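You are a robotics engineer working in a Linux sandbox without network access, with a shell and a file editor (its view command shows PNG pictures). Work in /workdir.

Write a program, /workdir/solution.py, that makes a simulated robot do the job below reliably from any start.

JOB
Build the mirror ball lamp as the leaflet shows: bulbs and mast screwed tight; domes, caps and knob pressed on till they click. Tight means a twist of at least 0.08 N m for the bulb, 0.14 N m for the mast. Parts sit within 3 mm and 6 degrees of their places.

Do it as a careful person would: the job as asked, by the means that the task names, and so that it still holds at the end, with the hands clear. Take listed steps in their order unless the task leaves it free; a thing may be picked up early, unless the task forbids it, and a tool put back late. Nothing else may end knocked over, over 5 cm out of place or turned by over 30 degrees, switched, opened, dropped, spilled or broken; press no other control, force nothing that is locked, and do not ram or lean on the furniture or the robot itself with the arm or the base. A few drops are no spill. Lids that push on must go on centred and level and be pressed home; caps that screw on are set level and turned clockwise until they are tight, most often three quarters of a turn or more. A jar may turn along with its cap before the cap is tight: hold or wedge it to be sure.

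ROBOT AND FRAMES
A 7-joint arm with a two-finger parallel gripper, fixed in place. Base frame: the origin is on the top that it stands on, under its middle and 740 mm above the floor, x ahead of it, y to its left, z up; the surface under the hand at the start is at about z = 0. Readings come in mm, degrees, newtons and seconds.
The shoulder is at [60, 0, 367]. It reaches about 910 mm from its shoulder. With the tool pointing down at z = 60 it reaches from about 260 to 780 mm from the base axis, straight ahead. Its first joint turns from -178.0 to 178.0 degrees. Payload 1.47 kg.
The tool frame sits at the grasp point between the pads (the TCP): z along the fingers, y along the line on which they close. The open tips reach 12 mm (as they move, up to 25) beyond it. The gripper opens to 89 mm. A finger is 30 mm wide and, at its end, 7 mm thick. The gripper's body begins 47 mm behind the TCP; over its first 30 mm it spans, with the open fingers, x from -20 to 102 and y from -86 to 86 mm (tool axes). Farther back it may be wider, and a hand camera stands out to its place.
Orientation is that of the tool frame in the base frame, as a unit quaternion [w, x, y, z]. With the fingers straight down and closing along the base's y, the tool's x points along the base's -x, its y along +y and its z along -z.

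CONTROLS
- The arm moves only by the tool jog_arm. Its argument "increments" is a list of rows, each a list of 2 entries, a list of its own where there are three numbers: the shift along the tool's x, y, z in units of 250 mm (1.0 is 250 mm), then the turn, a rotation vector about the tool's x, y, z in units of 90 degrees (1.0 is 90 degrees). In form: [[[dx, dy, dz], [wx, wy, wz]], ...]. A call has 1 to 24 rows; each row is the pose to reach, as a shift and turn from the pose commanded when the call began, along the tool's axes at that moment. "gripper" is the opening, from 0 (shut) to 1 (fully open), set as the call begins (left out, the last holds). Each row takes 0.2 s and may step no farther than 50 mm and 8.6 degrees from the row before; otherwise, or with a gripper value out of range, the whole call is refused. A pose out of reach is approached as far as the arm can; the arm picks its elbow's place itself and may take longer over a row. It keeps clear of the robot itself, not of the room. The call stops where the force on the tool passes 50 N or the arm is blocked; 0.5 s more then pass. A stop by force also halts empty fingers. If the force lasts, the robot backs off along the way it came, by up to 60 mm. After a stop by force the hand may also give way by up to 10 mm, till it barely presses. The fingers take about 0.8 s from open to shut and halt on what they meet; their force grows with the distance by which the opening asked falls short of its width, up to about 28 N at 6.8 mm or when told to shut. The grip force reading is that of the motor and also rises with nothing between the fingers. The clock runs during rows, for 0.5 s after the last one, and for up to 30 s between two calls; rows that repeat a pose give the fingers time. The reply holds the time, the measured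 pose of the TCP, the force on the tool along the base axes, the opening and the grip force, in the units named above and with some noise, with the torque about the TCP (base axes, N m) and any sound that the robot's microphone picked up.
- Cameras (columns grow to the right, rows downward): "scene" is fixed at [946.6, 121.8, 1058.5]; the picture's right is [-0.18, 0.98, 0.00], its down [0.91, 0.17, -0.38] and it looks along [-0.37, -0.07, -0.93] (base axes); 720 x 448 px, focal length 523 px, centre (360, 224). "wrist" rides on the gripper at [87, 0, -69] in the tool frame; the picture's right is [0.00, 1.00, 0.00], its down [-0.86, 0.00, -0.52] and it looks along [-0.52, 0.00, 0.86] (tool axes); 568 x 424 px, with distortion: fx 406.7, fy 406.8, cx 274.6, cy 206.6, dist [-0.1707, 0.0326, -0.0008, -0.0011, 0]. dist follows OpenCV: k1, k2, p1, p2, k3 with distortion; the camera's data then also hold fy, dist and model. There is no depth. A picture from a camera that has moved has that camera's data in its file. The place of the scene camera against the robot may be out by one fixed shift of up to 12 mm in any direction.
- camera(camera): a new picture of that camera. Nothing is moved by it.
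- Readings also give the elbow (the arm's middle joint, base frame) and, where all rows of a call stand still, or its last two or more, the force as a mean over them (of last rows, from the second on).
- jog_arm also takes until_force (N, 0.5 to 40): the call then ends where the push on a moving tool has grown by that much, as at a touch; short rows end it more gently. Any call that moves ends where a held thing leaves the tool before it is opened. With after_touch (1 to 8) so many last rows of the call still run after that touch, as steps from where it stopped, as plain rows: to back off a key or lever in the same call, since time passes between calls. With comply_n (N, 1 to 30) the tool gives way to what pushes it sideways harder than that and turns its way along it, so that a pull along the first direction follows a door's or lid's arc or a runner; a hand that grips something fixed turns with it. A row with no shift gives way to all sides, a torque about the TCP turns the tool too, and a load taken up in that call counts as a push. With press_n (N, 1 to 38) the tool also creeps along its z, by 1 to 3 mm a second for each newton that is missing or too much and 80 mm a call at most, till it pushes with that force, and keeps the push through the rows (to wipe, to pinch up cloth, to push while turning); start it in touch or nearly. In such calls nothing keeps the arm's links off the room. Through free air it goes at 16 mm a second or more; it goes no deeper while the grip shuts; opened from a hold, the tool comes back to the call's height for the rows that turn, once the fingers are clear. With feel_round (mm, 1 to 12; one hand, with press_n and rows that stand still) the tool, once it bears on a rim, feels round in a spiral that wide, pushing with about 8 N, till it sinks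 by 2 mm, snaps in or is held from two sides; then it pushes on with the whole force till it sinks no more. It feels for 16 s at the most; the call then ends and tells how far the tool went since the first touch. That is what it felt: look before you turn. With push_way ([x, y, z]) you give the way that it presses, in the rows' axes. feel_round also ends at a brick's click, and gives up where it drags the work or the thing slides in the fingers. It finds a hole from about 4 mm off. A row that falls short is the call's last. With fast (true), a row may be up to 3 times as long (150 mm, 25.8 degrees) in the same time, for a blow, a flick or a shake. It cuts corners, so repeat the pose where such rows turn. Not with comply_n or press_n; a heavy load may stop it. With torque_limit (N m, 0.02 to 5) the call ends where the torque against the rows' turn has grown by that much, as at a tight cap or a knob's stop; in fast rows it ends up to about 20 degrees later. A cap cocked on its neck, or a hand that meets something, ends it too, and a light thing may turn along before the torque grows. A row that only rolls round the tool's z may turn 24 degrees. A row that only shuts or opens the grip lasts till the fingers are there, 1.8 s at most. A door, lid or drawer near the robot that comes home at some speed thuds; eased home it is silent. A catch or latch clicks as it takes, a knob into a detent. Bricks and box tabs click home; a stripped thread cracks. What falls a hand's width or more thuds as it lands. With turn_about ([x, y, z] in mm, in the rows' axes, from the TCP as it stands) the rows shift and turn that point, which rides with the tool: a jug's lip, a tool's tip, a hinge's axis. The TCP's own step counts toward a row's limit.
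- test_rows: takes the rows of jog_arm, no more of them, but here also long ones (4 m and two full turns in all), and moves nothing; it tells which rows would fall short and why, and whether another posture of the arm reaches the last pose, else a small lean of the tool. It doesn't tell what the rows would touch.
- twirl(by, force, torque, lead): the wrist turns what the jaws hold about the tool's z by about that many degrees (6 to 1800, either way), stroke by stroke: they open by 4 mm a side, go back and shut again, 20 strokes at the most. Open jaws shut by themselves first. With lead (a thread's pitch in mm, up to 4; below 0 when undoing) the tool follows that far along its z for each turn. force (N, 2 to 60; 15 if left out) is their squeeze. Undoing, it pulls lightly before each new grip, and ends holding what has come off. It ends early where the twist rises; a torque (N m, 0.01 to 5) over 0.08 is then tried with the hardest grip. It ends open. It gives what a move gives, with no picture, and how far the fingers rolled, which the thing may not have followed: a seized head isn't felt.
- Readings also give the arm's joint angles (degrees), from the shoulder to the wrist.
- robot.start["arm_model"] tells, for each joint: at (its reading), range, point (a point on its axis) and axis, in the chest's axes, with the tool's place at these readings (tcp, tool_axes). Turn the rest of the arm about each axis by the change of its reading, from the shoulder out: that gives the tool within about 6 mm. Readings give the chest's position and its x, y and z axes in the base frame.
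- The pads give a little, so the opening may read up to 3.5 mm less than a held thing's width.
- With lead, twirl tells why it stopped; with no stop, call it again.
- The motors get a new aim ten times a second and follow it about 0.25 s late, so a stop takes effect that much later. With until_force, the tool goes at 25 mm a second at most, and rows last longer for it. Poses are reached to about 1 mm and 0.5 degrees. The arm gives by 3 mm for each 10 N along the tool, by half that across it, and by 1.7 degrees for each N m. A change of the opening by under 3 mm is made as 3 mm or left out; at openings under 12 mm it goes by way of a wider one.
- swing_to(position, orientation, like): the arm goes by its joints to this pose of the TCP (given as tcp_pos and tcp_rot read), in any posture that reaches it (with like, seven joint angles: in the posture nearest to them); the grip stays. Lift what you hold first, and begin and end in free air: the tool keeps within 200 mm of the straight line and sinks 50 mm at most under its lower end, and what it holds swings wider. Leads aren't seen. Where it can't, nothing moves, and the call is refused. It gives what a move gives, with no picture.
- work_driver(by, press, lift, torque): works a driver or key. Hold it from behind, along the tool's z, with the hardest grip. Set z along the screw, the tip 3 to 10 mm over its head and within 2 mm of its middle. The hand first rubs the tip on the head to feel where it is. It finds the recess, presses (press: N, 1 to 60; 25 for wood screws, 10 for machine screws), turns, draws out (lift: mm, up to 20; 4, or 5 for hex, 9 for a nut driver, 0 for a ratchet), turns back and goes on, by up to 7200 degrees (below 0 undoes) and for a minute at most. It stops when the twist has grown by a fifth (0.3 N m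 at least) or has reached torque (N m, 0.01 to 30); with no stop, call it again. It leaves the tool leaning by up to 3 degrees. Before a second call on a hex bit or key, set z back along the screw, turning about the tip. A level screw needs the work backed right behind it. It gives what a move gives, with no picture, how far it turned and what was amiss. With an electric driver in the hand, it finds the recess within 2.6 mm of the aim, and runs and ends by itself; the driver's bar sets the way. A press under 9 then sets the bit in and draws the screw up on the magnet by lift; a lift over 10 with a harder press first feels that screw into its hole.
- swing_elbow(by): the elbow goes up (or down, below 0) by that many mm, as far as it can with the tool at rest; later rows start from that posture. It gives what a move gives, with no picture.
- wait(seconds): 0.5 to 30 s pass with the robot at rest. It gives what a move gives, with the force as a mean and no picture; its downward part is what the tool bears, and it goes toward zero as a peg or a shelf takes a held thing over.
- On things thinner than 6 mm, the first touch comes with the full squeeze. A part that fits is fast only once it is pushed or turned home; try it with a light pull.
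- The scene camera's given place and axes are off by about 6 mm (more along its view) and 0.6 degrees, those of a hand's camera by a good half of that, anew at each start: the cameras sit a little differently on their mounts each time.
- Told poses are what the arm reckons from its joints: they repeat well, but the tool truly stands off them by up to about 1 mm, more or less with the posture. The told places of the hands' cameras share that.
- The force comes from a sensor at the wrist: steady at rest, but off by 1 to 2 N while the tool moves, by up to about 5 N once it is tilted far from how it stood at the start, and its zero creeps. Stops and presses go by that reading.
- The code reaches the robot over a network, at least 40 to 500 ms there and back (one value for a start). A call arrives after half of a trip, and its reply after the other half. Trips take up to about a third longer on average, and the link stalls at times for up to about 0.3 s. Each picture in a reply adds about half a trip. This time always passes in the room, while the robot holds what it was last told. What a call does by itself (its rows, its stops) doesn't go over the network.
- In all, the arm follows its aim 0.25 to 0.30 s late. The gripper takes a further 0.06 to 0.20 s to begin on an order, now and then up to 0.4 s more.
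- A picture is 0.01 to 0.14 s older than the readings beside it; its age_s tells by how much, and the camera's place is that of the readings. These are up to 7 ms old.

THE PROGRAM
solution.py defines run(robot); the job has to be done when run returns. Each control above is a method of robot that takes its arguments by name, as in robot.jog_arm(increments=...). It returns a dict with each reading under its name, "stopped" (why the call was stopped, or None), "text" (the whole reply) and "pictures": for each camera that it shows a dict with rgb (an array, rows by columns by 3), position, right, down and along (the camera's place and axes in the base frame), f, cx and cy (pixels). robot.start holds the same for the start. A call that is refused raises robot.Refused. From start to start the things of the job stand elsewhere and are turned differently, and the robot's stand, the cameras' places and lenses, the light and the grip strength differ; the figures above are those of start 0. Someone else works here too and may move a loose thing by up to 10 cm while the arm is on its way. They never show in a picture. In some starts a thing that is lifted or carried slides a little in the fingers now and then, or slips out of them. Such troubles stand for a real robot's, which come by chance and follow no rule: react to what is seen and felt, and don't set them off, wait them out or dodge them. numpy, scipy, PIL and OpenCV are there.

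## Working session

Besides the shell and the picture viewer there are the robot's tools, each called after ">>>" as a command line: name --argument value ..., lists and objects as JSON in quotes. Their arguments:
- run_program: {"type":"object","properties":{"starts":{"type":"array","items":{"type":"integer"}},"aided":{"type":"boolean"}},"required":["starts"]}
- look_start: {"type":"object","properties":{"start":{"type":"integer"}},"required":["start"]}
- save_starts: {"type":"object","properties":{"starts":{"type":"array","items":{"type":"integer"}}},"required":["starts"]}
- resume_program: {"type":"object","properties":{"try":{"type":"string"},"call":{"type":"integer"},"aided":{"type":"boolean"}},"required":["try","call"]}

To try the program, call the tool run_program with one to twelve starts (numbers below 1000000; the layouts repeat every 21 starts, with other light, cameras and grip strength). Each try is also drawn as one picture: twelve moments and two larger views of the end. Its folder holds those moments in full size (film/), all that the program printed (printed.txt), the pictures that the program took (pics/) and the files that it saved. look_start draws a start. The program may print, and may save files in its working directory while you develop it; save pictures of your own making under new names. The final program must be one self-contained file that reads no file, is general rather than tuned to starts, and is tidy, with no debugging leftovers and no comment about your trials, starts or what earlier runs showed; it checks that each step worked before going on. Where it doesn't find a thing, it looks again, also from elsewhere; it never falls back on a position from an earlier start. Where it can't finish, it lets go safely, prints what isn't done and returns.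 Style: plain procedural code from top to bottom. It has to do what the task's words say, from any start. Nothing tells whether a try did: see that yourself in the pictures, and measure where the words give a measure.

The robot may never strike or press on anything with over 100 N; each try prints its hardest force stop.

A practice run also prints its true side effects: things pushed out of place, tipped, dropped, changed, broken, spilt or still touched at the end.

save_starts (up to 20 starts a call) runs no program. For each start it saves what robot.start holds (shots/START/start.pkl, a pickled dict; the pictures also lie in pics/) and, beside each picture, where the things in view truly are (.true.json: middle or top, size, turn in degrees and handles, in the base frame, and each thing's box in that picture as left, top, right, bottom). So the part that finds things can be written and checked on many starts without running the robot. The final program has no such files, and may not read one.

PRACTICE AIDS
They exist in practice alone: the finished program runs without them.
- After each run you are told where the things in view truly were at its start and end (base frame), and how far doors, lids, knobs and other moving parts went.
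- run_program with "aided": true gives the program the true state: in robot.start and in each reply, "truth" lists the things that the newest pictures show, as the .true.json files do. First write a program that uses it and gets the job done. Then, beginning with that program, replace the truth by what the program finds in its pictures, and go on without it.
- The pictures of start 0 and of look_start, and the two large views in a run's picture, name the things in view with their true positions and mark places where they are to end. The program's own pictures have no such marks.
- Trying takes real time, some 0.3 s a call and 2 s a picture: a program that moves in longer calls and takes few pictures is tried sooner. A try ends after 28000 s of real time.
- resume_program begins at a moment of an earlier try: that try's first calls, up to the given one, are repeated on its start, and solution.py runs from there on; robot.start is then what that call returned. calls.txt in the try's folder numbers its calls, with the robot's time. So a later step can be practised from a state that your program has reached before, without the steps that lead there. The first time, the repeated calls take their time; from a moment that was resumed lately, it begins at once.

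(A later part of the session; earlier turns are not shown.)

```bash
cd /workdir; cat src/e_finding.py src/g_looking.py
```

```text
# ---------------------------------------------------------------- finding things in pictures

CELL = 4.0
STAND = dict(kind="stand", pose=np.eye(4))
ON_TABLE = np.array([8, 8, 0.7, 0.2, 0.2, 8])  # How far a fit may stray: freely along the table, hardly off it.


def marks_of(kind):
    """What a big thing shows from above: (colour, height, spots in its frame, weight)."""
    if kind == "lamp":
        return [(colour, PLATE_TOP, circle((*spot, 0), radius, count)[0], weight / 4) for colour, spot in SOCKETS.items()
                for radius, count, weight in ((28, 12, 1), (38, 6, -1))]
    if kind == "rack":
        corners = np.array([(-1, -1, 0), (1, -1, 0), (1, 1, 0), (-1, 1, 0)])
        rims = [("wood", RACK_TOP, polygon(corners * [RACK_HALF[0] + more, RACK_HALF[1] + more, 0], 18)[0]
                 + [RACK_MIDDLE, 0, 0], weight) for more, weight in ((-6, 1), (6, -1))]
        holes = np.c_[RACK_HOLES, np.zeros(4)]
        return rims + [("hole", RACK_TOP, holes, 0.6), ("hole", RACK_TOP, holes + [29, 0, 0], -0.6)]
    marks = []
    for share in (0.05, 0.3, 0.55, 0.8):
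        across = np.array([-1, -0.96, -0.5, 0, 0.5, 0.96, 1]) * (LEAFLET_HALF_WIDTH - 8)
        beside = np.array([-1, 1]) * (LEAFLET_HALF_WIDTH + 10)
        marks += [("paper", share * LEAFLET_TOP, np.c_[xs, 0 * xs + share * LEAFLET_BACK, 0 * xs], weight)
                  for xs, weight in ((across, 0.25), (beside, -0.12))]
    before = np.c_[across, 0 * across - 10, 0 * across]
    return marks + [("paper", 0, before, -0.4), ("table", 0, before, 0.2)]


def overhead(views, colour, points):
    """How much of this colour the pictures show at these points, on average."""
    total, count = np.zeros(points.shape[:-1], np.float32), np.zeros(points.shape[:-1], np.float32)
    for view in views:
        pixels = project(view, points)
        seen = shown(view, pixels)
        total += seen * sample(view["colours"][colour], pixels)
        count += seen
    return total / np.maximum(count, 1)


def likely_places(views, kind):
    """A few poses on the table at which the marks of a big thing match best, and how well they do."""
    low, high = state["table"][:, :2].min(axis=0) - 60, state["table"][:, :2].max(axis=0) + 60
    xs, ys = np.meshgrid(np.arange(low[0], high[0], CELL), np.arange(low[1], high[1], CELL), indexing="ij")
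    marks, border, middle = marks_of(kind), 70, np.multiply(bounds_of(kind)[0], [1, 1, 0])
    layers = {(colour, height): np.pad(overhead(views, colour, np.dstack([xs, ys, 0 * xs + height])), border)
              for colour, height in {mark[:2] for mark in marks}}
    scores, yaws = np.full(xs.shape, -np.inf), np.zeros(xs.shape)
    for yaw in range(0, 360, 3):
        score = np.zeros(xs.shape, np.float32)
        for colour, height, spots, weight in marks:
            for i, j in np.rint((spots - middle) @ turn(UP, yaw).T / CELL).astype(int)[:, :2] + border:
                score += layers[colour, height][i:i + xs.shape[0], j:j + xs.shape[1]] * (weight / len(spots))
        yaws[score > scores] = yaw
        scores = np.maximum(scores, score)
    scores[~over_table(np.dstack([xs, ys]))] = -np.inf
    places = []
    for _ in range(5):
        best = scores.argmax()
        places.append((pose([xs.flat[best], ys.flat[best], 0], turn(UP, yaws.flat[best])) @ pose(-middle), scores.max()))
        scores[np.hypot(xs - xs.flat[best], ys - ys.flat[best]) < 45] = -np.inf
    return places


def fit_big(views, kind, frame):
    """Fits the lamp, the rack or the leaflet to the pictures, and tells how much of its edges they then show."""
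    pivot = pose(apply(frame, bounds_of(kind)[0]) * [1, 1, 0])
    frame = fit_pose(views, kind, frame, ON_TABLE, pivot, 7)
    edges, colours, shares = np.array([likeness(view, kind, frame) for view in views]).T
    edges *= 0.4 + 0.6 * ramp(colours, 0.2, 0.7)
    return frame, (edges @ shares + (edges * shares).max()) / (shares.sum() + 1.3)


def locate_big(views, kind):
    """The pose of the lamp, the rack or the leaflet, and how well its colours and edges bear that out."""
    places = likely_places(views, kind)
    DBG['places'] = places  # DBG
    if kind == "rack":
        places += [(frame @ pose([2 * RACK_MIDDLE, 0, 0], turn(UP, 180)), marks) for frame, marks in places]
    elif kind == "leaflet":  # Its print holds many edges that a fit may settle on.
        places = [(frame @ pose([x, y, 0]), marks)
                  for frame, marks in places[:3] for x in (-16, -5, 5, 16) for y in (-5, 0, 5, 10)]
    else:
        places = places[:1]
    fits = [(*fit_big(views, kind, frame), marks) for frame, marks in places]
    DBG['fits'] = fits  # DBG
    frame, edges, marks = max(fits, key=lambda fit: fit[1] * fit[2])
    dbg('big', kind, frame[:2, 3], edges, marks) if DBG['out'] else None  # DBG
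    return fit_big(views, kind, frame)[0], edges * marks


def ground_points(view, pixels, height):
    """Where the rays of these pixels meet the level plane at this height."""
    rays = cv2.undistortPoints(np.asarray(pixels, float).reshape(-1, 1, 2), view["lens"], np.array(view["dist"], float))
    rays = np.c_[rays[:, 0], np.ones(len(rays))] @ view["pose"][:3, :3].T
    return view["pose"][:3, 3] + rays * (height - view["pose"][2, 3]) / np.minimum(rays[:, 2:], -0.05)


def over_table(points, margin=0.0):
    """Whether these points are above the table, or at most that far beyond its edge."""
    edges = ConvexHull(state["table"][:, :2]).equations
    return (points[..., :2] @ edges[:, :2].T + edges[:, 2]).max(axis=-1) < margin


def over_plate(points):
    """Whether these points are above the plate of the lamp's base."""
    return (np.abs(apply(inverse(state["lamp"]["pose"]), points)[..., :2]) < PLATE_HALF).all(axis=-1)


def scan(view, kind, rise, floor, hidden, wanted):
    """Rough poses at which the picture seems to show the part resting at this rise and height, best first.

    wanted(points) tells which places count.
    """
    height = floor + middle_of(kind, resting_pose(kind, (0, 0), rise, 0))[2]
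    size = pixel_size(view, ground_points(view, view["lens"][:2, 2], height)[0])
    colour = colour_map(view, kind).astype(np.float32)
    hollow = max(PARTS[kind].get("bore", (0,))[0], 2) / size
    gate = cv2.morphologyEx(((colour > 0.5) & ~hidden).astype(np.uint8), cv2.MORPH_OPEN, np.ones((3, 3)))
    gate = (cv2.dilate(gate, np.ones((2 * int(hollow) + 1,) * 2)) > 0) & ~hidden
    stride = max(2, round(min(radius_of(kind) / 6, 3) / size))
    pixels = np.argwhere(gate[::stride, ::stride])[:, ::-1] * stride
    if not len(pixels):
        return []
    spots = ground_points(view, pixels, height)
    pixels, spots = pixels[wanted(spots)], spots[wanted(spots)]
    layers = [*np.moveaxis(cv2.GaussianBlur(view["grain"], (0, 0), 0.6 * stride), 2, 0), cv2.blur(colour, (3, 3)), 1]
    border = 250
    across, slanting, colour, visible = (np.pad(layer * ~hidden, border).astype(np.float32).ravel() for layer in layers)
    place = np.array([1, hidden.shape[1] + 2 * border])  # From a pixel to its place in these flat layers.
    yaws = [0] if abs(rise) == 90 else np.linspace(0, 360, int(max(length_of(kind), 44) * 0.55), endpoint=False)
    frames = [shifted(resting_pose(kind, (0, 0), rise, yaw), UP * floor) for yaw in yaws]
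    scores, best_yaws = np.full(len(pixels), -np.inf), np.zeros(len(pixels))
    tiles = pixels // 96 @ [1, 100]
    for tile in np.unique(tiles):
        inside = np.flatnonzero(tiles == tile)
        spot, starts = spots[inside].mean(axis=0), (pixels[inside, None] + border) @ place
        middle = project(view, spot)
        for yaw, frame in zip(yaws, frames):
            spacing = (length_of(kind) + 2 * radius_of(kind)) / 22
            points, tangents, inner = edges_of(kind, shifted(frame, spot * [1, 1, 0]), view, spacing)
            edges, normals = edge_pixels(view, points, tangents)
            edges, inner = (starts + np.rint(part - middle).astype(int).clip(-border, border) @ place
                            for part in (edges, project(view, inner[::2])))
            along = across[edges] @ doubled(normals)[:, 0] + slanting[edges] @ doubled(normals)[:, 1]
            score = (1.5 * along / (visible[edges].sum(axis=1) + 0.2 * len(points))
                     + 0.6 * colour[inner].sum(axis=1) / (visible[inner].sum(axis=1) + 0.1 * len(points)))
            better = score > scores[inside]
            scores[inside[better]], best_yaws[inside[better]] = score[better], yaw
    found = []
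    while len(scores) and scores.max() > 0.6 and len(found) < 3 + PARTS[kind]["count"]:
        best = scores.argmax()
        found.append((scores[best], shifted(resting_pose(kind, spots[best], rise, best_yaws[best]), UP * floor)))
        scores[np.linalg.norm(spots - spots[best], axis=1) < max(radius_of(kind), length_of(kind) / 3)] = 0
    return found


def share_in_view(view, hidden, kind, frame):
    return shown(view, project(view, edges_of(kind, frame, view, 1.5)[0]), hidden).mean()


def on_its_side(kind, frame):
    """Whether the part lies so that it looks nearly the same end for end."""
    return abs(frame[2, 2]) < 0.03 and kind != "bulb"


def ball_axis(views, masks, frame):
    """The axis of the ball, which may rest at any slope.

    The joints between its mirrors run round the axis and along it; at the end with the stem no table shows.
    """
    middle, radius = apply(frame, UP * BALL_MIDDLE), radius_of("ball")
    heights, yaws = np.linspace(1, -1, 1400), 137.508 * np.arange(1400)
    ways = np.array([heading(yaw) * np.sqrt(1 - height ** 2) + UP * height for yaw, height in zip(yaws, heights)])
    axes, scores = ways[heights > 0], 0
    for view, hidden in zip(views, masks):
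        facing = ways[(ways @ unit(view["pose"][:3, 3] - middle) > 0.5) & shown(view, project(view, middle + radius * ways), hidden)]
        spots = np.tile(facing, (len(axes), 1))
        round_it = np.cross(np.repeat(axes, len(facing), axis=0), spots)
        for tangents in (round_it, np.cross(round_it, spots)):
            pixels, normals = edge_pixels(view, middle + radius * spots, tangents)
            agree = ramp((sample(view["grain"], pixels) * doubled(normals)).sum(axis=1), 0.4, 1)
            scores += agree.reshape(len(axes), len(facing)).sum(axis=1)
    DBG['ball'] = (np.sort(scores)[[-1, 350]], axes[scores.argmax()])  # DBG
    ends = np.outer([1, -1], unit((scores > 0.97 * scores.max()) @ (axes * np.sign(axes @ axes[scores.argmax()])[:, None])))
    stems = 0.1 * ends @ frame[:3, 2] - 9 * (ends[:, 2] < -0.7)
    for view, hidden in zip(views, masks):
        pixels = project(view, middle + ends * (length_of("ball") - BALL_MIDDLE - 3))
        free = shown(view, pixels, hidden | cover(view, np.array([[*middle, radius]])))
        stems += free * (1 - 2 * sample(view["colours"]["table"], pixels))
    DBG['stems'] = stems  # DBG
    return UP if ends[stems.argmax(), 2] > 0.97 else ends[stems.argmax()]


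def fit_resting(views, masks, kind, frame, either_way=True):
    """Fits a part that rests on the table, or less evenly on the lamp, and tells how well the pictures then show it."""
    if kind == "ball":
        frame = pose(apply(frame, UP * BALL_MIDDLE), axes_from(ball_axis(views, masks, frame))) @ pose(-UP * BALL_MIDDLE)
    middle, upright = middle_of(kind, frame), abs(frame[2, 2]) > 0.95
    pivot = pose(middle, np.eye(3) if upright else axes_from(UP, frame[:3, 2]))
    spread = [6, 6, 0.2, 0.3, 0.3, 0.01] if upright else [6, 6, 0.2, 0.01, 3 if kind == "bulb" else 0.3, 10]
    if over_plate(middle):
        spread = np.maximum(spread, [0, 0, 3, 6 * upright, 6, 0])
    else:
        resting = resting_pose(kind, middle, 90 - angle_between(frame[:3, 2], UP), 0)
        frame = shifted(frame, UP * (resting - frame)[2, 3])
    size = min(pixel_size(view, pivot[:3, 3]) for view in views)
    ways = [frame]
    if either_way and on_its_side(kind, frame):
        ways += [frame @ pose([0, 0, length_of(kind) * share], turn([1, 0, 0], 180)) for share in (0.92, 1, 1.08)]
    ways = [fit_pose(views, kind, way, spread, pivot, np.clip(4 / size, 3, 9), masks) for way in ways]
    return max([(way, match(views, masks, kind, way)) for way in ways], key=lambda fit: fit[1])


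def match(views, masks, kind, frame):
    """One number for how well the pictures show the part there; the best two pictures count."""
    marks = np.array([likeness(view, kind, frame, mask) for view, mask in zip(views, masks)])
    scores = np.sort(marks[:, 0] * (0.4 + 0.6 * ramp(marks[:, 1], 0.2, 0.8)) * ramp(marks[:, 2], 0.2, 0.8))[::-1]
    return scores[0] if (marks[:, 2] > 0.7).sum() < 2 else 0.7 * scores[0] + 0.3 * scores[1]


def detect(views, kind, known, wanted, fallen, floor):
    """The poses at which the pictures show parts of this kind apart from the known things, with their match."""
    hiding = [thing for thing in known + [STAND] if not floor or thing is not state["lamp"]]
    masks = [view["hidden"] | silhouettes(view, hiding, 2) for view in views]
    rough = [guess for view, mask in zip(views, masks) for rise in resting_rises(kind, fallen)
             for guess in scan(view, kind, rise, floor, mask, wanted)]
    fitted, tried = [], []
    for _, frame in sorted(rough, key=lambda guess: -guess[0]):
        if len(tried) < 3 + 3 * PARTS[kind]["count"] and not any(
                np.linalg.norm(middle_of(kind, frame) - middle_of(kind, other)) < 6
                and angle_between(frame[:3, 2], other[:3, 2]) < 20 for other in tried):
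            tried.append(frame)
            seeing = sorted(zip(views, masks), key=lambda pair: -share_in_view(*pair, kind, frame))[:3]
            seeing = [pair for pair in seeing if share_in_view(*pair, kind, frame) > 0.3]
            fitted += [fit_resting(*zip(*seeing), kind, frame)] if seeing else []
    found = []
    for frame, score in sorted(fitted, key=lambda fit: -fit[1]):
        core = place_balls(frame[None], part_balls(kind) * [1, 1, 1, 0.5])
        if clearance(core, known + [dict(kind=kind, pose=other) for other, _ in found], table=False)[0] > 0:
            found.append((frame, score))
    return found


# ---------------------------------------------------------------- looking

SEARCH_ORDER = ["blue dome", "green dome", "yellow dome", "red dome", "ball", "fuse cap", "collar", "top cap", "mast",
                "bulb", "reflector", "knob", "fuse"]
CONVINCING = {"lamp": 0.15, "rack": 0.6, "leaflet": 0.31}  # The least support at which a big thing counts as found.


def take_view(robot):
    """A picture of the hand's camera, with the hand and what it holds masked."""
    picture = robot.camera(camera="wrist")["pictures"]["wrist"]
    dbg_picture(picture)  # DBG
    return make_view(picture, "wrist", place_balls(state["tool"][None], loaded_hand())[0])


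def sight_line():
    """The frame in the tool's axes whose z is the camera's line of sight, or the freest one past a held part."""
    if not state["held"]:
        return state["camera_mount"]
    probe = dict(state["empty_view"], pose=state["camera_mount"])
    room = cv2.distanceTransform(np.pad(~cover(probe, loaded_hand()), 1).astype(np.uint8), cv2.DIST_L2, 3)
    row, column = np.unravel_index(room.argmax(), room.shape)
    return state["camera_mount"] @ pose([0, 0, 0], swing_onto(UP, np.linalg.solve(probe["lens"], [column, row, 1])))


def viewpoints(points, distance, leans, yaw_step=30):
    """Tool poses from which the hand's camera looks at the points, and the lean of each."""
    cameras, slants = [], []
    for point in points:
        for lean in leans:
            for way in range(0, 360, 60) if lean else [0]:
                along = turn(heading(way), lean) @ -UP
                for yaw in range(0, 360, yaw_step):
                    cameras.append(pose(point - along * distance, axes_from(along, heading(yaw))))
                    slants.append(lean)
    return np.array(cameras) @ inverse(sight_line()), np.array(slants)


def free_postures(tools, gap=25):
    """Joint angles for these tool poses, and their cost: infinite if out of reach or too near something."""
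    joints, reached = postures(tools)
    costs = np.full(len(tools), np.inf)
    usable = np.flatnonzero(reached)
    usable = usable[posture_clearance(joints[usable]) > gap]
    costs[usable] = posture_cost(joints[usable]) + np.abs(joints[usable] - state["joints"]).max(axis=1) / 120
    return joints, costs


def arrive(robot, joints):
    """Tries to take the arm to a posture for which there are others, and tells whether it got there."""
    held = state["held"]
    try:
        travel(robot, joints)
    except Trouble as trouble:
        if held and not state["held"]:
            raise
        print(trouble)
        return False
    return True


def table_cells(views):
    """Spots on the table, 20 mm apart: all that lie within the outline of what the pictures show of it."""
    xs, ys = np.meshgrid(np.arange(-500, 1000, 20.0), np.arange(-1000, 1000, 20.0))
    cells = np.column_stack([xs.ravel(), ys.ravel(), 0 * xs.ravel()])
    brown = np.zeros(len(cells), bool)
    for view in views:
        pixels = project(view, cells)
        brown |= shown(view, pixels) & (sample(view["colours"]["table"], pixels) > 0.7)
    brown = cv2.morphologyEx(brown.reshape(xs.shape).astype(np.uint8), cv2.MORPH_OPEN, np.ones((2, 2)), anchor=(0, 0))
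    labels = cv2.connectedComponents(cv2.dilate(brown, np.ones((5, 5))))[1] * brown
    largest = labels == 1 + np.bincount(labels.ravel())[1:].argmax()
    outline = cv2.convexHull(cv2.findNonZero(largest.astype(np.uint8)))
    return cells[cv2.fillConvexPoly(np.zeros_like(brown), outline, 1).ravel() > 0]


def survey(robot, cells, distance=445):
    """Takes pictures from high up until the table within reach has been seen. Yields each as it comes."""
    reach = np.hypot(cells[:, 0], cells[:, 1])
    unseen = cells[(reach < 930) & (stand_clearance(np.c_[cells + UP * 80, 0 * reach][:, None]) > 0)]
    tools, slants = viewpoints(unseen[::17], distance, (0, 16), 60)
    joints, costs = free_postures(tools)
    usable = np.isfinite(costs)
    tools, joints, slants = tools[usable], joints[usable], slants[usable]
    probe = dict(state["empty_view"])
    sights = []
    for tool in tools:
        probe["pose"] = tool @ state["camera_mount"]
        sights.append(shown(probe, project(probe, unseen)))
    sights, wanted = np.array(sights), np.ones(len(unseen), bool)
    while True:
        gains = (sights & wanted).sum(axis=1)
        moves = np.abs(joints - state["joints"]).max(axis=1)
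        best = (gains * (1 - slants / 200) / (1 + 0.1 * posture_cost(joints) + moves / 600)).argmax()
        if gains[best] < 8:
            return
        if arrive(robot, joints[best]):
            wanted &= ~sights[best]
            yield take_view(robot)
        sights[best] = False


def look_at(robot, point, distance, leans=(0, 20), unlike=()):
    """A picture of this point from an easy posture; if it can be, from another side than the given pictures."""
    for farther in (1, 1.25, 1.6):
        tools, slants = viewpoints([point], distance * farther, leans)
        joints, costs = free_postures(tools)
        costs += slants / 40
        for view in unlike:
            turns = np.linalg.norm(turn_vector(view["tool"][:3, :3].T @ tools[:, :3, :3]), axis=1)
            costs += 6 * np.exp(-(turns / 60) ** 2)
        if np.isfinite(costs.min()) and arrive(robot, joints[costs.argmin()]):
            return take_view(robot)
    raise Trouble("no place to look from")


def set_lamp(frame):
    """Notes where the lamp stands, and with it the parts that are on it."""
    state["lamp"]["pose"] = frame
    for thing in state["things"]:
        if thing["seat"] is not None:
            thing["pose"] = frame @ thing["seat"]


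def seated(kind, spot):
    """The part of this kind that is on the lamp at this spot, if any."""
    return next((thing for thing in state["things"] if thing["kind"] == kind and thing["seat"] is not None
                 and np.allclose(thing["seat"][:2, 3], spot)), None)


def place_fuse():
    """A fuse that is still in the rack stands in its hole."""
    for thing in state["things"]:
        if thing["racked"]:
            thing["pose"] = shifted(state["rack"]["pose"], UP * 5)


def assign(views, kinds, wanted, fallen, floor=0.0):
    """Gives the parts of these kinds whose place is not known the places at which the pictures show such parts."""
    for kind in sorted(kinds, key=SEARCH_ORDER.index):
        lost = [thing for thing in state["things"] if thing["kind"] == kind and thing["pose"] is None]
        if lost:
            found = detect(views, kind, obstacles(), wanted, fallen, floor)
            dbg('assign', kind, [round(float(s), 2) for _, s in found[:len(lost) + 1]])  # DBG
            for thing, (frame, score) in zip(sorted(lost, key=lambda thing: thing["near"] is None), found):
                if score > (0.5 if PARTS[kind]["colour"] == "grey" else 0.33) - 0.04 * thing["doubts"]:
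                    thing.update(pose=frame, match=min(score, 0.75), ends_known=not on_its_side(kind, frame))


def find_big(robot, views, kind, more=()):
    """The pose of the lamp, the rack or the leaflet. Surveys the table again while the pictures leave it in doubt."""
    for distance in (500, 470, 445):
        frame, support = locate_big([*views, *more], kind)
        if support > CONVINCING[kind]:
            return frame
        views += survey(robot, state["table"], distance)
    return locate_big([*views, *more], kind)[0]


def explore(robot):
    """Finds the lamp, the rack, the leaflet and the parts, and calibrates the hand's camera on the way."""
    jog(robot, shifted(state["tool"], UP * max(0, 380 - state["tool"][2, 3])))
    scene = make_view(robot.start["pictures"]["scene"], "scene", np.zeros((0, 4)))
    views = list(survey(robot, table_cells([scene])))
    picture = robot.camera(camera="scene")["pictures"]["scene"]
    robot_balls = np.vstack([place_balls(state["tool"][None], loaded_hand())[0], arm_balls(state["joints"][None])[0]])
    scene = make_view(picture, "scene", robot_balls)
    state["table"] = table_cells(views + [scene])
    lamp = find_big(robot, views, "lamp")
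    set_lamp(calibrate(views, lamp))
    state["leaflet"]["pose"] = find_big(robot, views, "leaflet", [scene])
    close = []
    for leans in ((0,), (0, 25), (25,), (25,)):
        close.append(look_at(robot, apply(state["lamp"]["pose"], UP * PLATE_TOP), 280, leans, close))
    views += close
    set_lamp(calibrate(views, state["lamp"]["pose"]))
    frame, support = locate_big(views, "leaflet")
    if support > CONVINCING["leaflet"]:
        state["leaflet"]["pose"] = frame
    state["rack"]["pose"] = find_big(robot, views, "rack")
    place_fuse()
    assign(views, SEARCH_ORDER[:-1], lambda spots: over_table(spots, 25), False)


def find_part(robot, thing):
    """Looks for a part whose place is not known: round where it was, then on the lamp, then all over the table."""
    views, kinds = [], [thing["kind"]]
    if thing["near"] is not None:
        near = thing["near"] * [1, 1, 0]
        for leans in ((0, 20), (20,)):
            views.append(look_at(robot, near, 400, leans, views))
        assign(views, kinds, lambda spots: np.linalg.norm(spots - near, axis=1) < 260, True)
    if thing["pose"] is None:
        close = find_lamp(robot)
        for _ in range(2):
            close.append(look_at(robot, apply(state["lamp"]["pose"], UP * PLATE_TOP), 300, (20,), close))
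        assign(close, kinds, over_plate, True, PLATE_TOP)
        views += close
    if thing["pose"] is None:
        views += survey(robot, state["table"], 445 - 30 * thing["doubts"])
        assign(views, kinds, lambda spots: over_table(spots, 25), True)
    if thing["pose"] is None:
        thing.update(near=None, doubts=min(thing["doubts"] + 1, 3))
        raise Trouble(f"the {thing['kind']} is not to be seen")


def refit_lamp(view, guess=None):
    """Fits the lamp anew to this picture. Tells whether it is seen about where it was; None if too little shows."""
    before = state["lamp"]["pose"]
    set_lamp(before if guess is None else guess)
    hidden = view["hidden"] | silhouettes(view, [thing for thing in obstacles() if thing["kind"] in PARTS])
    fitted, fits = state["lamp"]["pose"], []
    for reach in (3, 10, 10):
        fitted = fit_pose([view], "lamp", fitted, [3, 3, 1, 0.15, 0.15, 1], pose(apply(fitted, UP * PLATE_TOP)), reach, [hidden])
        fits.append((*likeness(view, "lamp", fitted, hidden)[::2], fitted))
        if fits[-1][0] > 0.8:
            break
    edges, share, fitted = max(fits, key=lambda fit: fit[0])
    dbg('lamp', (fitted - before)[:3, 3], 'edges', edges, 'share', share, len(fits))  # DBG
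    seen = None if share < 0.04 else bool(edges > 0.6)
    set_lamp(fitted if seen else before)
    return seen


def find_lamp(robot):
    """Looks at the lamp, and for it if it is gone, till a fresh picture bears its place out. Gives the pictures."""
    views, guess = [], state["lamp"]["pose"]
    for _ in range(5):
        views.append(look_at(robot, apply(guess, UP * PLATE_TOP), 380, (0, 20), views))
        if refit_lamp(views[-1], guess):
            return views
        guess = locate_big(views, "lamp")[0]
    raise Trouble("the lamp is not to be seen")


def find_rack(robot):
    """Looks for the rack, first round where it was."""
    views, middle = [], apply(state["rack"]["pose"], bounds_of("rack")[0])
    for distance in (450, 360):
        views.append(look_at(robot, middle, distance, (0, 20), views))
    state["rack"]["pose"] = find_big(robot, views, "rack")
    place_fuse()


def begin(robot):
    start = robot.start
    learn_arm(start["arm_model"], np.array(start["chest position"]))
    state.update(held=None, shunned=[], swung=False)
    note(start)
    kinds = ["lamp", "rack", "leaflet"] + [kind for kind, part in PARTS.items() for _ in range(part["count"])]
    things = [dict(kind=kind, pose=None, near=None, seat=None, match=0.7, doubts=0, ends_known=True,
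                   racked=kind == "fuse")
              for kind in kinds]
    state.update(things=things, lamp=things[0], rack=things[1], leaflet=things[2],
                 cast={camera: colour_cast([picture]) for camera, picture in start["pictures"].items()},
                 told_mount=inverse(state["tool"]) @ told_camera(start["pictures"]["wrist"]))
    state["camera_mount"] = state["told_mount"]
    view = make_view(start["pictures"]["wrist"], "wrist", place_balls(state["tool"][None], loaded_hand())[0])
    view["hidden"] = cv2.dilate(np.pad(view["hidden"][1:-1, 1:-1], 1, constant_values=1).astype(np.uint8), np.ones((61, 61))) > 0
    state["empty_view"] = {name: view[name] for name in ("lens", "dist", "hidden")}
```

```bash
cd /workdir; cat src/h_planning.py src/i_handling.py
```

```text
# ---------------------------------------------------------------- choosing grasps and ways to set down

BACK = 80.0  # How far the empty hand stands off a part when it looks at it.
LIFT = UP * 60  # How a part is lifted off the table.
PAD_HALF_WIDTH, PAD_LENGTH = 15.0, 36.0

# A plan to take a part holds its cost, the thing, the tool's pose in the part's frame before the fingers shut (grasp)
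# and after (grip), the width between the fingers then, their opening before, the joint angles behind the part,
# and the shift that lifts it.
NO_PLAN = dict(cost=np.inf)


def spun(frames, step=15):
    """These poses, each turned about its own z in steps."""
    turns = np.array([pose([0, 0, 0], turn(UP, angle)) for angle in range(0, 360, step)])
    return (np.reshape(frames, (-1, 1, 4, 4)) @ turns).reshape(-1, 4, 4)


def grips_of(kind, grip):
    """Ways to hold a part between these heights: tool poses in the part's frame, their slants and their costs.

    The slant is the angle between the fingers and the part's axis; below 0 the camera is on the side of its foot.
    """
    (low, high), width = grip, grip_width(kind, grip)
    slants, sides, depths = (grid.ravel() for grid in np.meshgrid(
        np.arange(-180, 180, 10), (-10, -7, 0, 7, 10), (1.2, 2.5, 4, 7, 11, 16, 22)))
    axes = Rotation.from_euler("Y", slants[:, None] + 180, degrees=True).as_matrix()
    middles = np.column_stack([sides, 0 * sides, tip_depth(width) - depths])
    grips = np.tile(np.eye(4), (len(axes), 1, 1))
    grips[:, :3, :3], grips[:, :3, 3] = axes, UP * (low + high) / 2 - np.einsum("nab,nb->na", axes, middles)
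    line = middles[:, None] + axes[:, None, 2] * np.linspace(-0.5, 0.5, 21)[:, None] * (high - low)
    behind = tip_depth(width) - line[..., 2]
    touching = ((np.abs(line[..., 0]) < PAD_HALF_WIDTH - 2) & (behind > 1) & (behind < PAD_LENGTH)).mean(axis=1)
    costs = 4 * (1 - touching) ** 2 + (sides / 8) ** 2 + 3 / depths + depths / 60
    hand = hand_balls(width + 6)
    hand[:, 3] += 7 * (hand[:, 2] < -60)
    usable = clearance(place_balls(grips, hand), [dict(kind=kind, pose=np.eye(4))], table=False) > 2
    usable &= (touching > 0.45) & ((sides == 0) | (np.abs(np.sin(np.radians(slants))) > 0.3))
    return grips[usable], slants[usable], costs[usable]


def rate(tools, shut, opening, things, lift):
    """Rates tool poses at which the fingers shut or open. The hand must be free there, along the lift and behind.

    Gives the joint angles at the pose, at the end of the lift and behind it, and the costs.
    """
    joints, costs = np.zeros((len(tools), 3, 7)), np.full(len(tools), np.inf)
    narrow, wide = hand_balls(shut), hand_balls(opening)
    balls = place_balls(tools, np.vstack([narrow, wide]))
    live = np.flatnonzero((balls[..., 2] - balls[..., 3]).min(axis=1) > 1.3)
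    gaps = np.minimum(clearance(balls[live], things, table=False), stand_clearance(balls[live]) - 8)
    live, gaps = live[gaps > 0.8], gaps[gaps > 0.8]
    if not len(live):
        return joints, costs
    tools = tools[live]
    at, free = postures(tools)
    joints[live, 0], strain = at, posture_cost(at)
    for i, (way, hand) in enumerate([(lift, narrow), (-BACK * tools[:, :3, 2], wide)]):
        joints[live, i + 1], reached = solve_joints(shifted(tools, way), at, rounds=12, settle=0)
        free &= reached
        strain = np.maximum(strain, posture_cost(joints[live, i + 1]))
        for share in (0.2, 0.5, 1):
            passing = place_balls(shifted(tools, way * share)[free], hand)
            gaps[free] = np.minimum(gaps[free], np.minimum(clearance(passing, things), stand_clearance(passing) - 8))
    body = place_balls(tools[free], wide[wide[:, 3] > 10])
    arm = arm_clearance(joints[live[free]].reshape(-1, 7), things).reshape(-1, 3).min(axis=1)
    roomy = np.minimum(clearance(body, things), arm - 12)
    total = strain[free] + 6 / (np.abs(gaps[free]) + 1) + 12 / (np.abs(roomy) + 2)
    costs[live[free]] = np.where((roomy > 2) & (gaps[free] > 0.8), total, np.inf)
    return joints, costs


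def tilt_cost(tools):
    """Small where the fingers point down, close along the table, and the camera looks down."""
    tilt = angle_between(tools[:, :3, 2], -UP)
    sight = angle_between(tools[:, :3, :3] @ state["camera_mount"][:3, 2], -UP)
    costs = (tilt / 45) ** 2 + (np.maximum(sight - 50, 0) / 25) ** 2 + (tools[:, 2, 1] / 0.2) ** 2
    return np.where((tilt < 95) & (np.abs(tools[:, 2, 1]) < 0.6), costs, np.inf)


def rate_places(thing, grip, width, places, lift):
    """Rates these poses of a part that is held in this grip."""
    joints, costs = rate(places @ grip, width, width + 11, obstacles([thing]), lift)
    return joints, costs + tilt_cost(places @ grip)


def way_out(thing):
    """How a part is taken off its place: straight up, or along the table if the robot's stand overhangs it."""
    body = place_balls(thing["pose"][None], part_balls(thing["kind"]))
    if stand_clearance(body + np.outer([0.3, 0.6, 1], [*LIFT, 0])[:, None]).min() > 10:
        return LIFT
    ways = np.array([[*heading(yaw) * 70 + UP * 4, 0] for yaw in range(0, 360, 15)])[:, None]
    room = np.min([clearance(body + ways * share, obstacles([thing]), table=False) for share in (0.5, 1)], axis=0)
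    return ways[np.minimum(stand_clearance(body + ways + [0, 0, 40, 0]), 3 * room).argmax(), 0, :3]


def rate_grasps(thing, grips, width):
    """For each grip the best way to take the part so, as a plan."""
    grasps = (spun(np.eye(4)) @ grips[:, None]).reshape(-1, 4, 4)
    tools = thing["pose"] @ grasps
    tilts = tilt_cost(tools)
    usable = np.flatnonzero(tilts < tilts.min() + 10)
    plans, lift = [NO_PLAN] * len(grips), way_out(thing)
    for spare, extra in ((18, 0), (7, 1.5)):
        opening = min(max(width + spare, 16), FULL_OPENING)
        joints, costs = rate(tools[usable], width, opening, obstacles([thing]), lift)
        costs += tilts[usable] + extra + np.abs(joints[:, 2] - state["joints"]).max(axis=1) / 400
        for i, cost, behind in zip(usable, costs, joints[:, 2]):
            if cost < plans[i // 24]["cost"]:
                plans[i // 24] = dict(cost=cost, thing=thing, grasp=grasps[i], grip=grips[i // 24], width=width,
                                      opening=opening, behind=behind, lift=lift)
    return plans


def plan_grasp(thing, places, lift, grip=None):
    """The best way to take a part that also serves to bring it to one of the places."""
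    kind, width = thing["kind"], grip_width(thing["kind"], grip)
    grips, slants, costs = grips_of(kind, grip or PARTS[kind]["grip"])
    if kind == "bulb":  # The camera tells best from aslant above a bulb how it sits between the fingers.
        costs += 4 * (slants < 55)
    fingers = np.vstack([hand_balls(width), hand_balls(width + 11)])
    fingers = fingers[fingers[:, 2] > -15]
    least_place = np.full(len(grips), np.inf)
    for place in places[::5]:
        free = clearance(place_balls(place @ grips, fingers), obstacles([thing])) > 1.5
        least_place[free] = np.minimum(least_place, tilt_cost(place @ grips))[free]
    least_take = np.min([tilt_cost(frame @ grips) for frame in spun(thing["pose"])], axis=0)
    bounds = costs + least_place + least_take
    order = np.argsort(bounds)[:np.isfinite(bounds).sum()]
    best, tried = NO_PLAN, []
    for batch in np.array_split(order, len(order) // 20 + 1):
        if not len(batch) or bounds[batch[0]] + 1.5 > best["cost"]:
            break
        for i, plan in zip(batch, rate_grasps(thing, grips[batch], width)):
            if costs[i] + plan["cost"] + least_place[i] + 0.7 < best["cost"] and tried.count(slants[i]) < 3:
                tried.append(slants[i])
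                cost = costs[i] + plan["cost"] + rate_places(thing, grips[i], width, places, lift)[1].min()
                if cost < best["cost"]:
                    best = dict(plan, cost=cost, places=places)
    return best


def end_grips(kind):
    """Ways to hold a short part by its two ends, and their costs. A wide mouth gives the fingers a poor hold."""
    length, mouth = length_of(kind), PARTS[kind].get("mouth", 0)
    sides, depths, yaws = (grid.ravel() for grid in np.meshgrid((-8, -4, 0, 4, 8), (3, 5, 8, 14), (0, 180)))
    across = pose([0, 0, length / 2], [[0, 0, -1], [-1, 0, 0], [0, 1, 0]])
    grips = [across @ pose([side, 0, depth - tip_depth(length)], turn(UP, yaw))
             for side, depth, yaw in zip(sides, depths, yaws)]
    return np.array(grips), 2 + (sides / 8) ** 2 + (3 + mouth) / depths + depths / 60 + 4 * (mouth > PAD_HALF_WIDTH)


def toppled_ball(thing):
    return thing["kind"] == "ball" and thing["pose"][2, 2] < 0.5


def grip_zones(thing):
    """The heights between which a part may be taken in order to move it. A ball that has toppled is taken round its belly."""
    part = PARTS[thing["kind"]]
    return [part["grip"]] * (not toppled_ball(thing)) + part.get("pinches", [])


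def plan_pinch(thing):
    """A grasp that only gets a part out of a tight spot.

    It may be askew or graze the part: the fingers then straighten the part and push it into their middle.
    """
    kind, others, lift = thing["kind"], obstacles([thing]), way_out(thing)
    families = [(*grips_of(kind, grip)[::2], grip_width(kind, grip), (0, -10, 10, -20, 20, -30, 30))
                for grip in grip_zones(thing)]
    if length_of(kind) < FULL_OPENING - 10:
        families.append((*end_grips(kind), length_of(kind), (0, -8, 8)))
    level = axes_from(UP, thing["pose"][:3, 2] + [1e-3, 0, 0])
    pivot = inverse(thing["pose"]) @ pose(grip_point(kind, thing["pose"]), level)
    best = NO_PLAN
    for grips, grip_costs, width, yaws in families:
        for yaw, aside in itertools.product(yaws, (0, -2.5, 2.5, -5, 5)):
            skew = pivot @ pose([0, aside, 0], turn(UP, yaw)) @ inverse(pivot)
            body = place_balls((thing["pose"] @ skew)[None], part_balls(kind))
            if (yaw or aside) and clearance(body, others, table=False)[0] < 0:
                continue
            grasps = (spun(skew, 10) @ grips[:, None]).reshape(-1, 4, 4)
            tools = thing["pose"] @ grasps
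            costs = np.repeat(grip_costs, 36) + tilt_cost(tools) + abs(yaw) / 10 + abs(aside) / 5
            for spare in (14, 9, 5):
                opening = min(max(width + spare, 16), FULL_OPENING)
                tips = hand_balls(opening)
                tips = tips[(tips[:, 3] < 4) | (tips[:, 3] == 7)]
                usable = np.flatnonzero(costs < min(best["cost"] - 2 - 12 / spare, costs.min() + 7))
                usable = usable[clearance(place_balls(tools[usable], tips), others) > 0.8]
                graze = np.maximum(1 - clearance(place_balls(tools[usable], tips), [thing]), 0)
                totals = costs[usable] + 12 / spare + np.where(graze < 3.5, 2 * graze, np.inf)
                order = np.argsort(totals)[:np.isfinite(totals).sum()]
                order = np.r_[order[:80], order[80::len(order) // 80 + 1]]
                joints, strains = rate(tools[usable[order]], width, opening, others, lift)
                for i, cost, behind in zip(usable[order], totals[order] + strains, joints[:, 2]):
                    if cost < best["cost"]:
                        best = dict(cost=cost, thing=thing, grasp=grasps[i], grip=grips[i // 36], width=width,
                                    opening=opening, behind=behind, lift=lift)
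                        DBG['pinch'] = (yaw, aside, spare, width, float(graze[usable == i][0]))  # DBG
    return best


def places_on_lamp(kind, spot):
    """The poses at which the hand may let a part go on the lamp, and the lift above them at which it has to arrive."""
    meets, low, _ = PARTS[kind]["way"]
    return spun(state["lamp"]["pose"] @ pose([*spot, low])), UP * (meets - low + 30)


def free_spots(thing):
    """A few spots on the table that have much room round them and are easy to reach."""
    cells = state["table"][over_table(state["table"], -90)]
    probes = np.vstack([[0, 0, 15], circle((0, 0, 15), 55, 8)[0], circle((0, 0, 150), 110, 8)[0]])
    balls = np.pad(cells[:, None] + probes, ((0, 0), (0, 0), (0, 1)))
    room = np.minimum(clearance(balls, obstacles([thing]), table=False), stand_clearance(balls))
    scores = (np.minimum(room, 60) - ((np.hypot(cells[:, 0], cells[:, 1]) - 470) / 30) ** 2
              - np.linalg.norm(cells - state["lamp"]["pose"][:3, 3], axis=1) / 60)
    spots = []
    for _ in range(2):
        spots.append(cells[scores.argmax()])
        scores[np.linalg.norm(cells - spots[-1], axis=1) < 100] = -np.inf
    return spots


def places_on_table(thing, rise):
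    """Poses at which a part may be set down on the table with its axis at this rise.

    A part that lies is turned so that a hand that leans toward its top can take it again.
    """
    kind, spots = thing["kind"], free_spots(thing)
    if rise == 90:
        return spun([resting_pose(kind, spot, rise, 0) for spot in spots])
    ways = list(itertools.product(spots, range(0, 360, 30)))
    hands = [pose(spot + UP * 50, axes_from(-UP - 0.7 * heading(yaw), heading(yaw))) for spot, yaw in ways]
    costs = rate(np.array(hands), 50, 70, obstacles([thing]), LIFT)[1]
    return spun([resting_pose(kind, spot, rise, yaw) for (spot, yaw), cost in zip(ways, costs) if cost <= np.median(costs)], 180)


# ---------------------------------------------------------------- taking, holding and setting down

def mask_before(view, point, skip):
    """The mask of the hand and of the things that stand between the camera and this point."""
    eye = view["pose"][:3, 3]
    nearer = [thing for thing in obstacles(skip)
              if np.linalg.norm(apply(thing["pose"], bounds_of(thing["kind"])[0]) - eye) < np.linalg.norm(point - eye)]
    return view["hidden"] | silhouettes(view, nearer)


def refit_rack(view, fuse):
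    """Fits the rack anew to this picture. Tells whether it is seen about where it was, with the fuse in it."""
    rack = state["rack"]["pose"]
    hidden = mask_before(view, rack[:3, 3], [state["rack"], fuse])
    rack = fit_pose([view], "rack", rack, [3, 3, 0.7, 0.1, 0.1, 1], pose(rack[:3, 3]), 7, [hidden])
    dbg('rack', (rack - state["rack"]["pose"])[:3, 3], np.array(likeness(view, "rack", rack, hidden)))  # DBG
    if likeness(view, "rack", rack, hidden)[0] < 0.4:
        return False
    state["rack"]["pose"] = rack
    place_fuse()
    fitted = fit_pose([view], "fuse", fuse["pose"], [0.7, 0.7, 0.7, 2, 2, 0.01], None, 4, [hidden])
    dbg('fuse', (fitted - fuse["pose"])[:3, 3], np.array(likeness(view, "fuse", fitted, hidden)))  # DBG
    fuse["racked"] = likeness(view, "fuse", fitted, hidden)[0] > 0.15
    return fuse["racked"]


def refit(views, thing, either_way=False):
    """Fits a part that lies loose anew to these pictures. Tells whether it is seen about where it was."""
    kind = thing["kind"]
    masks = [mask_before(view, middle_of(kind, thing["pose"]), [thing]) for view in views]
    frame, score = fit_resting(views, masks, kind, thing["pose"], either_way)
    dbg('refit', kind, middle_of(kind, frame) - middle_of(kind, thing["pose"]), 'turn', angle_between(frame[:3, 2], thing["pose"][:3, 2]), 'score', score, 'of', thing["match"], 'err', dbg_error(kind, frame))  # DBG
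    if score < (0.77 - 0.12 * thing["doubts"]) * PARTS[kind].get("faint", thing["match"]):
        thing["doubts"] = min(thing["doubts"] + 1, 3)
        return False
    thing["pose"] = frame
    return True


def tell_ends(robot, thing):
    """Looks down on a part that lies on its side, which shows best which end is which."""
    DBG['tag'] = 'ends ' + thing['kind']  # DBG
    views = []
    for leans in ((0, 12, 25), (15, 25)):
        views.append(look_at(robot, middle_of(thing["kind"], thing["pose"]), 230, leans, views))
    if not refit(views, thing, True):
        lose(thing)
        raise Trouble(f"the {thing['kind']} is not where it was")
    thing["ends_known"] = True


def refit_held(view):
    """Measures how the held part sits between the fingers. Gives how far its foot is from where it was thought."""
    kind, before = state["held"]["kind"], view["tool"] @ state["in_hand"]
    pivot = pose(grip_point(kind, before), view["tool"][:3, :3])
    wide = radius_of(kind) > state["width"] / 2 + 4
    hidden = cover(view, place_balls(view["tool"][None], hand_balls(state["width"]))[0]) & wide
    down = -UP @ view["tool"][:3, :3] * [1, 0, 1]
    frame = fit_pose([view], kind, before, [2, 0.5, 2, 0.5, 0.7, 0.5], pivot, 8, [hidden])
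    fits = [(likeness(view, kind, frame, hidden)[0] + 0.12, frame)]
    for slide, swung in ((0, 0), (5, 0), (10, 0), (2, -10), (2, 10), (2, -25), (2, 25)):
        guess = nudged(pivot, np.r_[slide * down, 0, swung, 0])
        frame = fit_pose([view], kind, guess @ inverse(pivot) @ before, [3, 0.5, 3, 0.7, 4, 0.7], guess, 12, [hidden])
        fits.append((likeness(view, kind, frame, hidden)[0] - abs(swung) / 400, frame))
    edges, frame = max(fits, key=lambda fit: fit[0])
    sight, moved = unit(pivot[:3, 3] - view["pose"][:3, 3]), grip_point(kind, frame) - pivot[:3, 3]
    frame = shifted(frame, -sight * (moved @ sight) * ramp(np.linalg.norm(np.cross(moved, sight)), 4, 1.5))
    dbg('held', kind, 'foot', (frame - before)[:3, 3], 'turn', angle_between(frame[:3, 2], before[:3, 2]), np.array([f[0] for f in fits]), 'err', dbg_error(kind, frame))  # DBG
    if edges < 0.4:
        raise Trouble(f"the {kind} does not sit between the fingers as it should")
    state["in_hand"] = inverse(view["tool"]) @ frame
    return np.linalg.norm((frame - before)[:3, 3])


def seated_match(view, kind, seat):
    """How well the picture shows such a part at this seat on the lamp."""
    frame = state["lamp"]["pose"] @ seat
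    hidden = mask_before(view, middle_of(kind, frame), [state["lamp"], seated(kind, seat[:2, 3])])
    fitted = fit_pose([view], kind, frame, [0.7, 0.7, 0.7, 1, 1, 0.01], None, 4, [hidden])
    edges, colour, share = likeness(view, kind, fitted, hidden)
    dbg('seated', kind, (fitted - frame)[:3, 3], np.array([edges, colour, share]), 'err', dbg_error(kind, frame))  # DBG
    return edges * ramp(colour, 0, 0.3) * ramp(share, 0.15, 0.35) * (np.linalg.norm((fitted - frame)[:3, 3]) < 3)


def seen_seated(robot, kind, seat):
    """Whether such a part is at this seat on the lamp, seen from here or else from two other sides."""
    DBG['tag'] = 'after ' + kind  # DBG
    views = [take_view(robot)]
    while True:
        if refit_lamp(views[-1]) is False:
            find_lamp(robot)
        if seated_match(views[-1], kind, seat) > (0.35 if kind == "fuse" else 0.45):
            return True
        if len(views) == 3:
            return False
        views.append(look_at(robot, middle_of(kind, state["lamp"]["pose"] @ seat), 220, (20, 35), views))


def check_seated(robot, thing):
    if not seen_seated(robot, thing["kind"], thing["seat"]):
        lose(thing)
        raise Trouble(f"the {thing['kind']} is not seen in its place")


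def draw_back(robot):
    jog(robot, shifted(state["tool"], -BACK * state["tool"][:3, 2]), step=15)


def reach_in(robot, target):
    """Brings the open fingers round a part, gently."""
    settle(robot, shifted(target, -30 * target[:3, 2]), 0.5)
    if jog(robot, target, step=5, until_force=6)["stopped"] and np.linalg.norm((state["tool"] - target)[:3, 3]) > 2:
        raise Trouble("the fingers met something on their way to the part")


def approach(robot, thing, behind):
    """Takes the hand to this posture behind a part, and makes sure that the part is still there."""
    travel(robot, behind)
    before, tool = thing["pose"], state["tool"]
    DBG['tag'] = 'pre ' + thing['kind']  # DBG
    if thing["seat"] is not None:
        check_seated(robot, thing)
    elif not (refit_rack(take_view(robot), thing) if thing["racked"] else refit([take_view(robot)], thing)):
        find_rack(robot) if thing["racked"] else lose(thing)
        raise Trouble(f"the {thing['kind']} is not where it was")
    if np.linalg.norm(grip_point(thing["kind"], thing["pose"]) - grip_point(thing["kind"], before)) > 7:
        raise Trouble(f"the {thing['kind']} lies otherwise than it seemed")
    if np.abs(state["tool"] - tool).max() > 1:
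        travel(robot, behind)


def grasp(robot, plan):
    """Shuts the fingers on a part as planned. Gives the force and torque that were read just before."""
    thing, kind = plan["thing"], plan["thing"]["kind"]
    set_opening(robot, plan["opening"])
    approach(robot, thing, plan["behind"])
    target = thing["pose"] @ plan["grasp"]
    try:
        reach_in(robot, target)
        unloaded = rest(robot)
        set_opening(robot, 0)
        dbg('grip', kind, state["width"], 'expected', plan["width"], 'F', state["force"])  # DBG
        if abs(state["width"] - plan["width"]) > max(3.6, 0.07 * plan["width"]):
            set_opening(robot, plan["opening"])
            raise Trouble(f"the fingers did not close on the {kind}")
    except Trouble:
        draw_back(robot)
        state["shunned"].append(plan["behind"])
        if thing["seat"] is None and not thing["racked"]:
            lose(thing)
        raise
    state.update(held=thing, in_hand=inverse(state["tool"]) @ target @ inverse(plan["grip"]))
    state["in_hand"][1, 3] = inverse(plan["grip"])[1, 3]
    return unloaded


def take(robot, plan):
    """Takes a loose part as planned and lifts it."""
    grasp(robot, plan)
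    plan["thing"]["racked"] = False
    move(robot, shifted(state["tool"], plan["lift"]), step=15)


def aim(place):
    """The tool's pose that stands the held part at this place, with the least turn from how the tool is now."""
    part = state["tool"] @ state["in_hand"]
    return pose(place[:3, 3], swing_onto(part[:3, 2], place[:3, 2]) @ part[:3, :3]) @ inverse(state["in_hand"])


def rate_carry(places, lift):
    return rate_places(state["held"], inverse(state["in_hand"]), state["width"], shifted(places, UP * 2), lift)


def carry(robot, places, lift):
    """Carries the held part to this lift above the easiest of these places, and gives that place."""
    joints, costs = rate_carry(places, lift)
    costs += np.abs(joints[:, 1] - state["joints"]).max(axis=1) / 400
    dbg('carry', costs.min())  # DBG
    if not np.isfinite(costs.min()):
        raise Trouble(f"there is no way to set the {state['held']['kind']} down")
    travel(robot, joints[costs.argmin(), 1])
    return places[costs.argmin()]


def let_go(robot):
    """Opens the fingers and draws back."""
    state["held"] = None
    set_opening(robot, max(state["width"] + 11, 16))
    draw_back(robot)


def put_down(robot, places):
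    """Sets the held part down on the table at one of these places."""
    place = carry(robot, places, LIFT)
    DBG['tag'] = 'put ' + state['held']['kind']  # DBG
    try:
        refit_held(take_view(robot))
    except Trouble as trouble:
        print(trouble)
    unloaded = rest(robot)[0]
    thing = state["held"]
    if jog(robot, aim(shifted(place, UP * 25)), step=5, until_force=6)["stopped"]:
        ease(robot, unloaded, 1)
    for _ in range(3):
        height = thing["pose"][2, 3]
        jog(robot, aim(shifted(place, -UP * 8)), step=2, until_force=5)
        ease(robot, unloaded, 1)
        if not place[2, 3] + 5 < thing["pose"][2, 3] < height - 1:
            break
    dbg('put', thing['kind'], (thing["pose"] - place)[:3, 3], state["force"] - unloaded)  # DBG
    let_go(robot)
    thing["pose"] = shifted(place, (thing["pose"] - place)[:3, 3] * [1, 1, 0])


def put_aside(robot):
    """Frees the hand: the part goes to a free spot on the table, standing or lying as suits the grip.

    If neither does, it is let go from fingers that point straight down, as low over the table as can be.
    """
    thing = state["held"]
    rises = resting_rises(thing["kind"], True)[:1 if thing["kind"] in ("bulb", "mast") else 2]
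    places = np.vstack([places_on_table(thing, rise) for rise in rises])
    if not np.isfinite(rate_carry(places, LIFT)[1].min()):
        height = loaded_hand()[:, 2:].sum(axis=1).max() + 1
        places = spun([pose(spot + UP * height, turn([0, 1, 0], 180)) for spot in free_spots(thing)]) @ state["in_hand"]
    put_down(robot, places)
```

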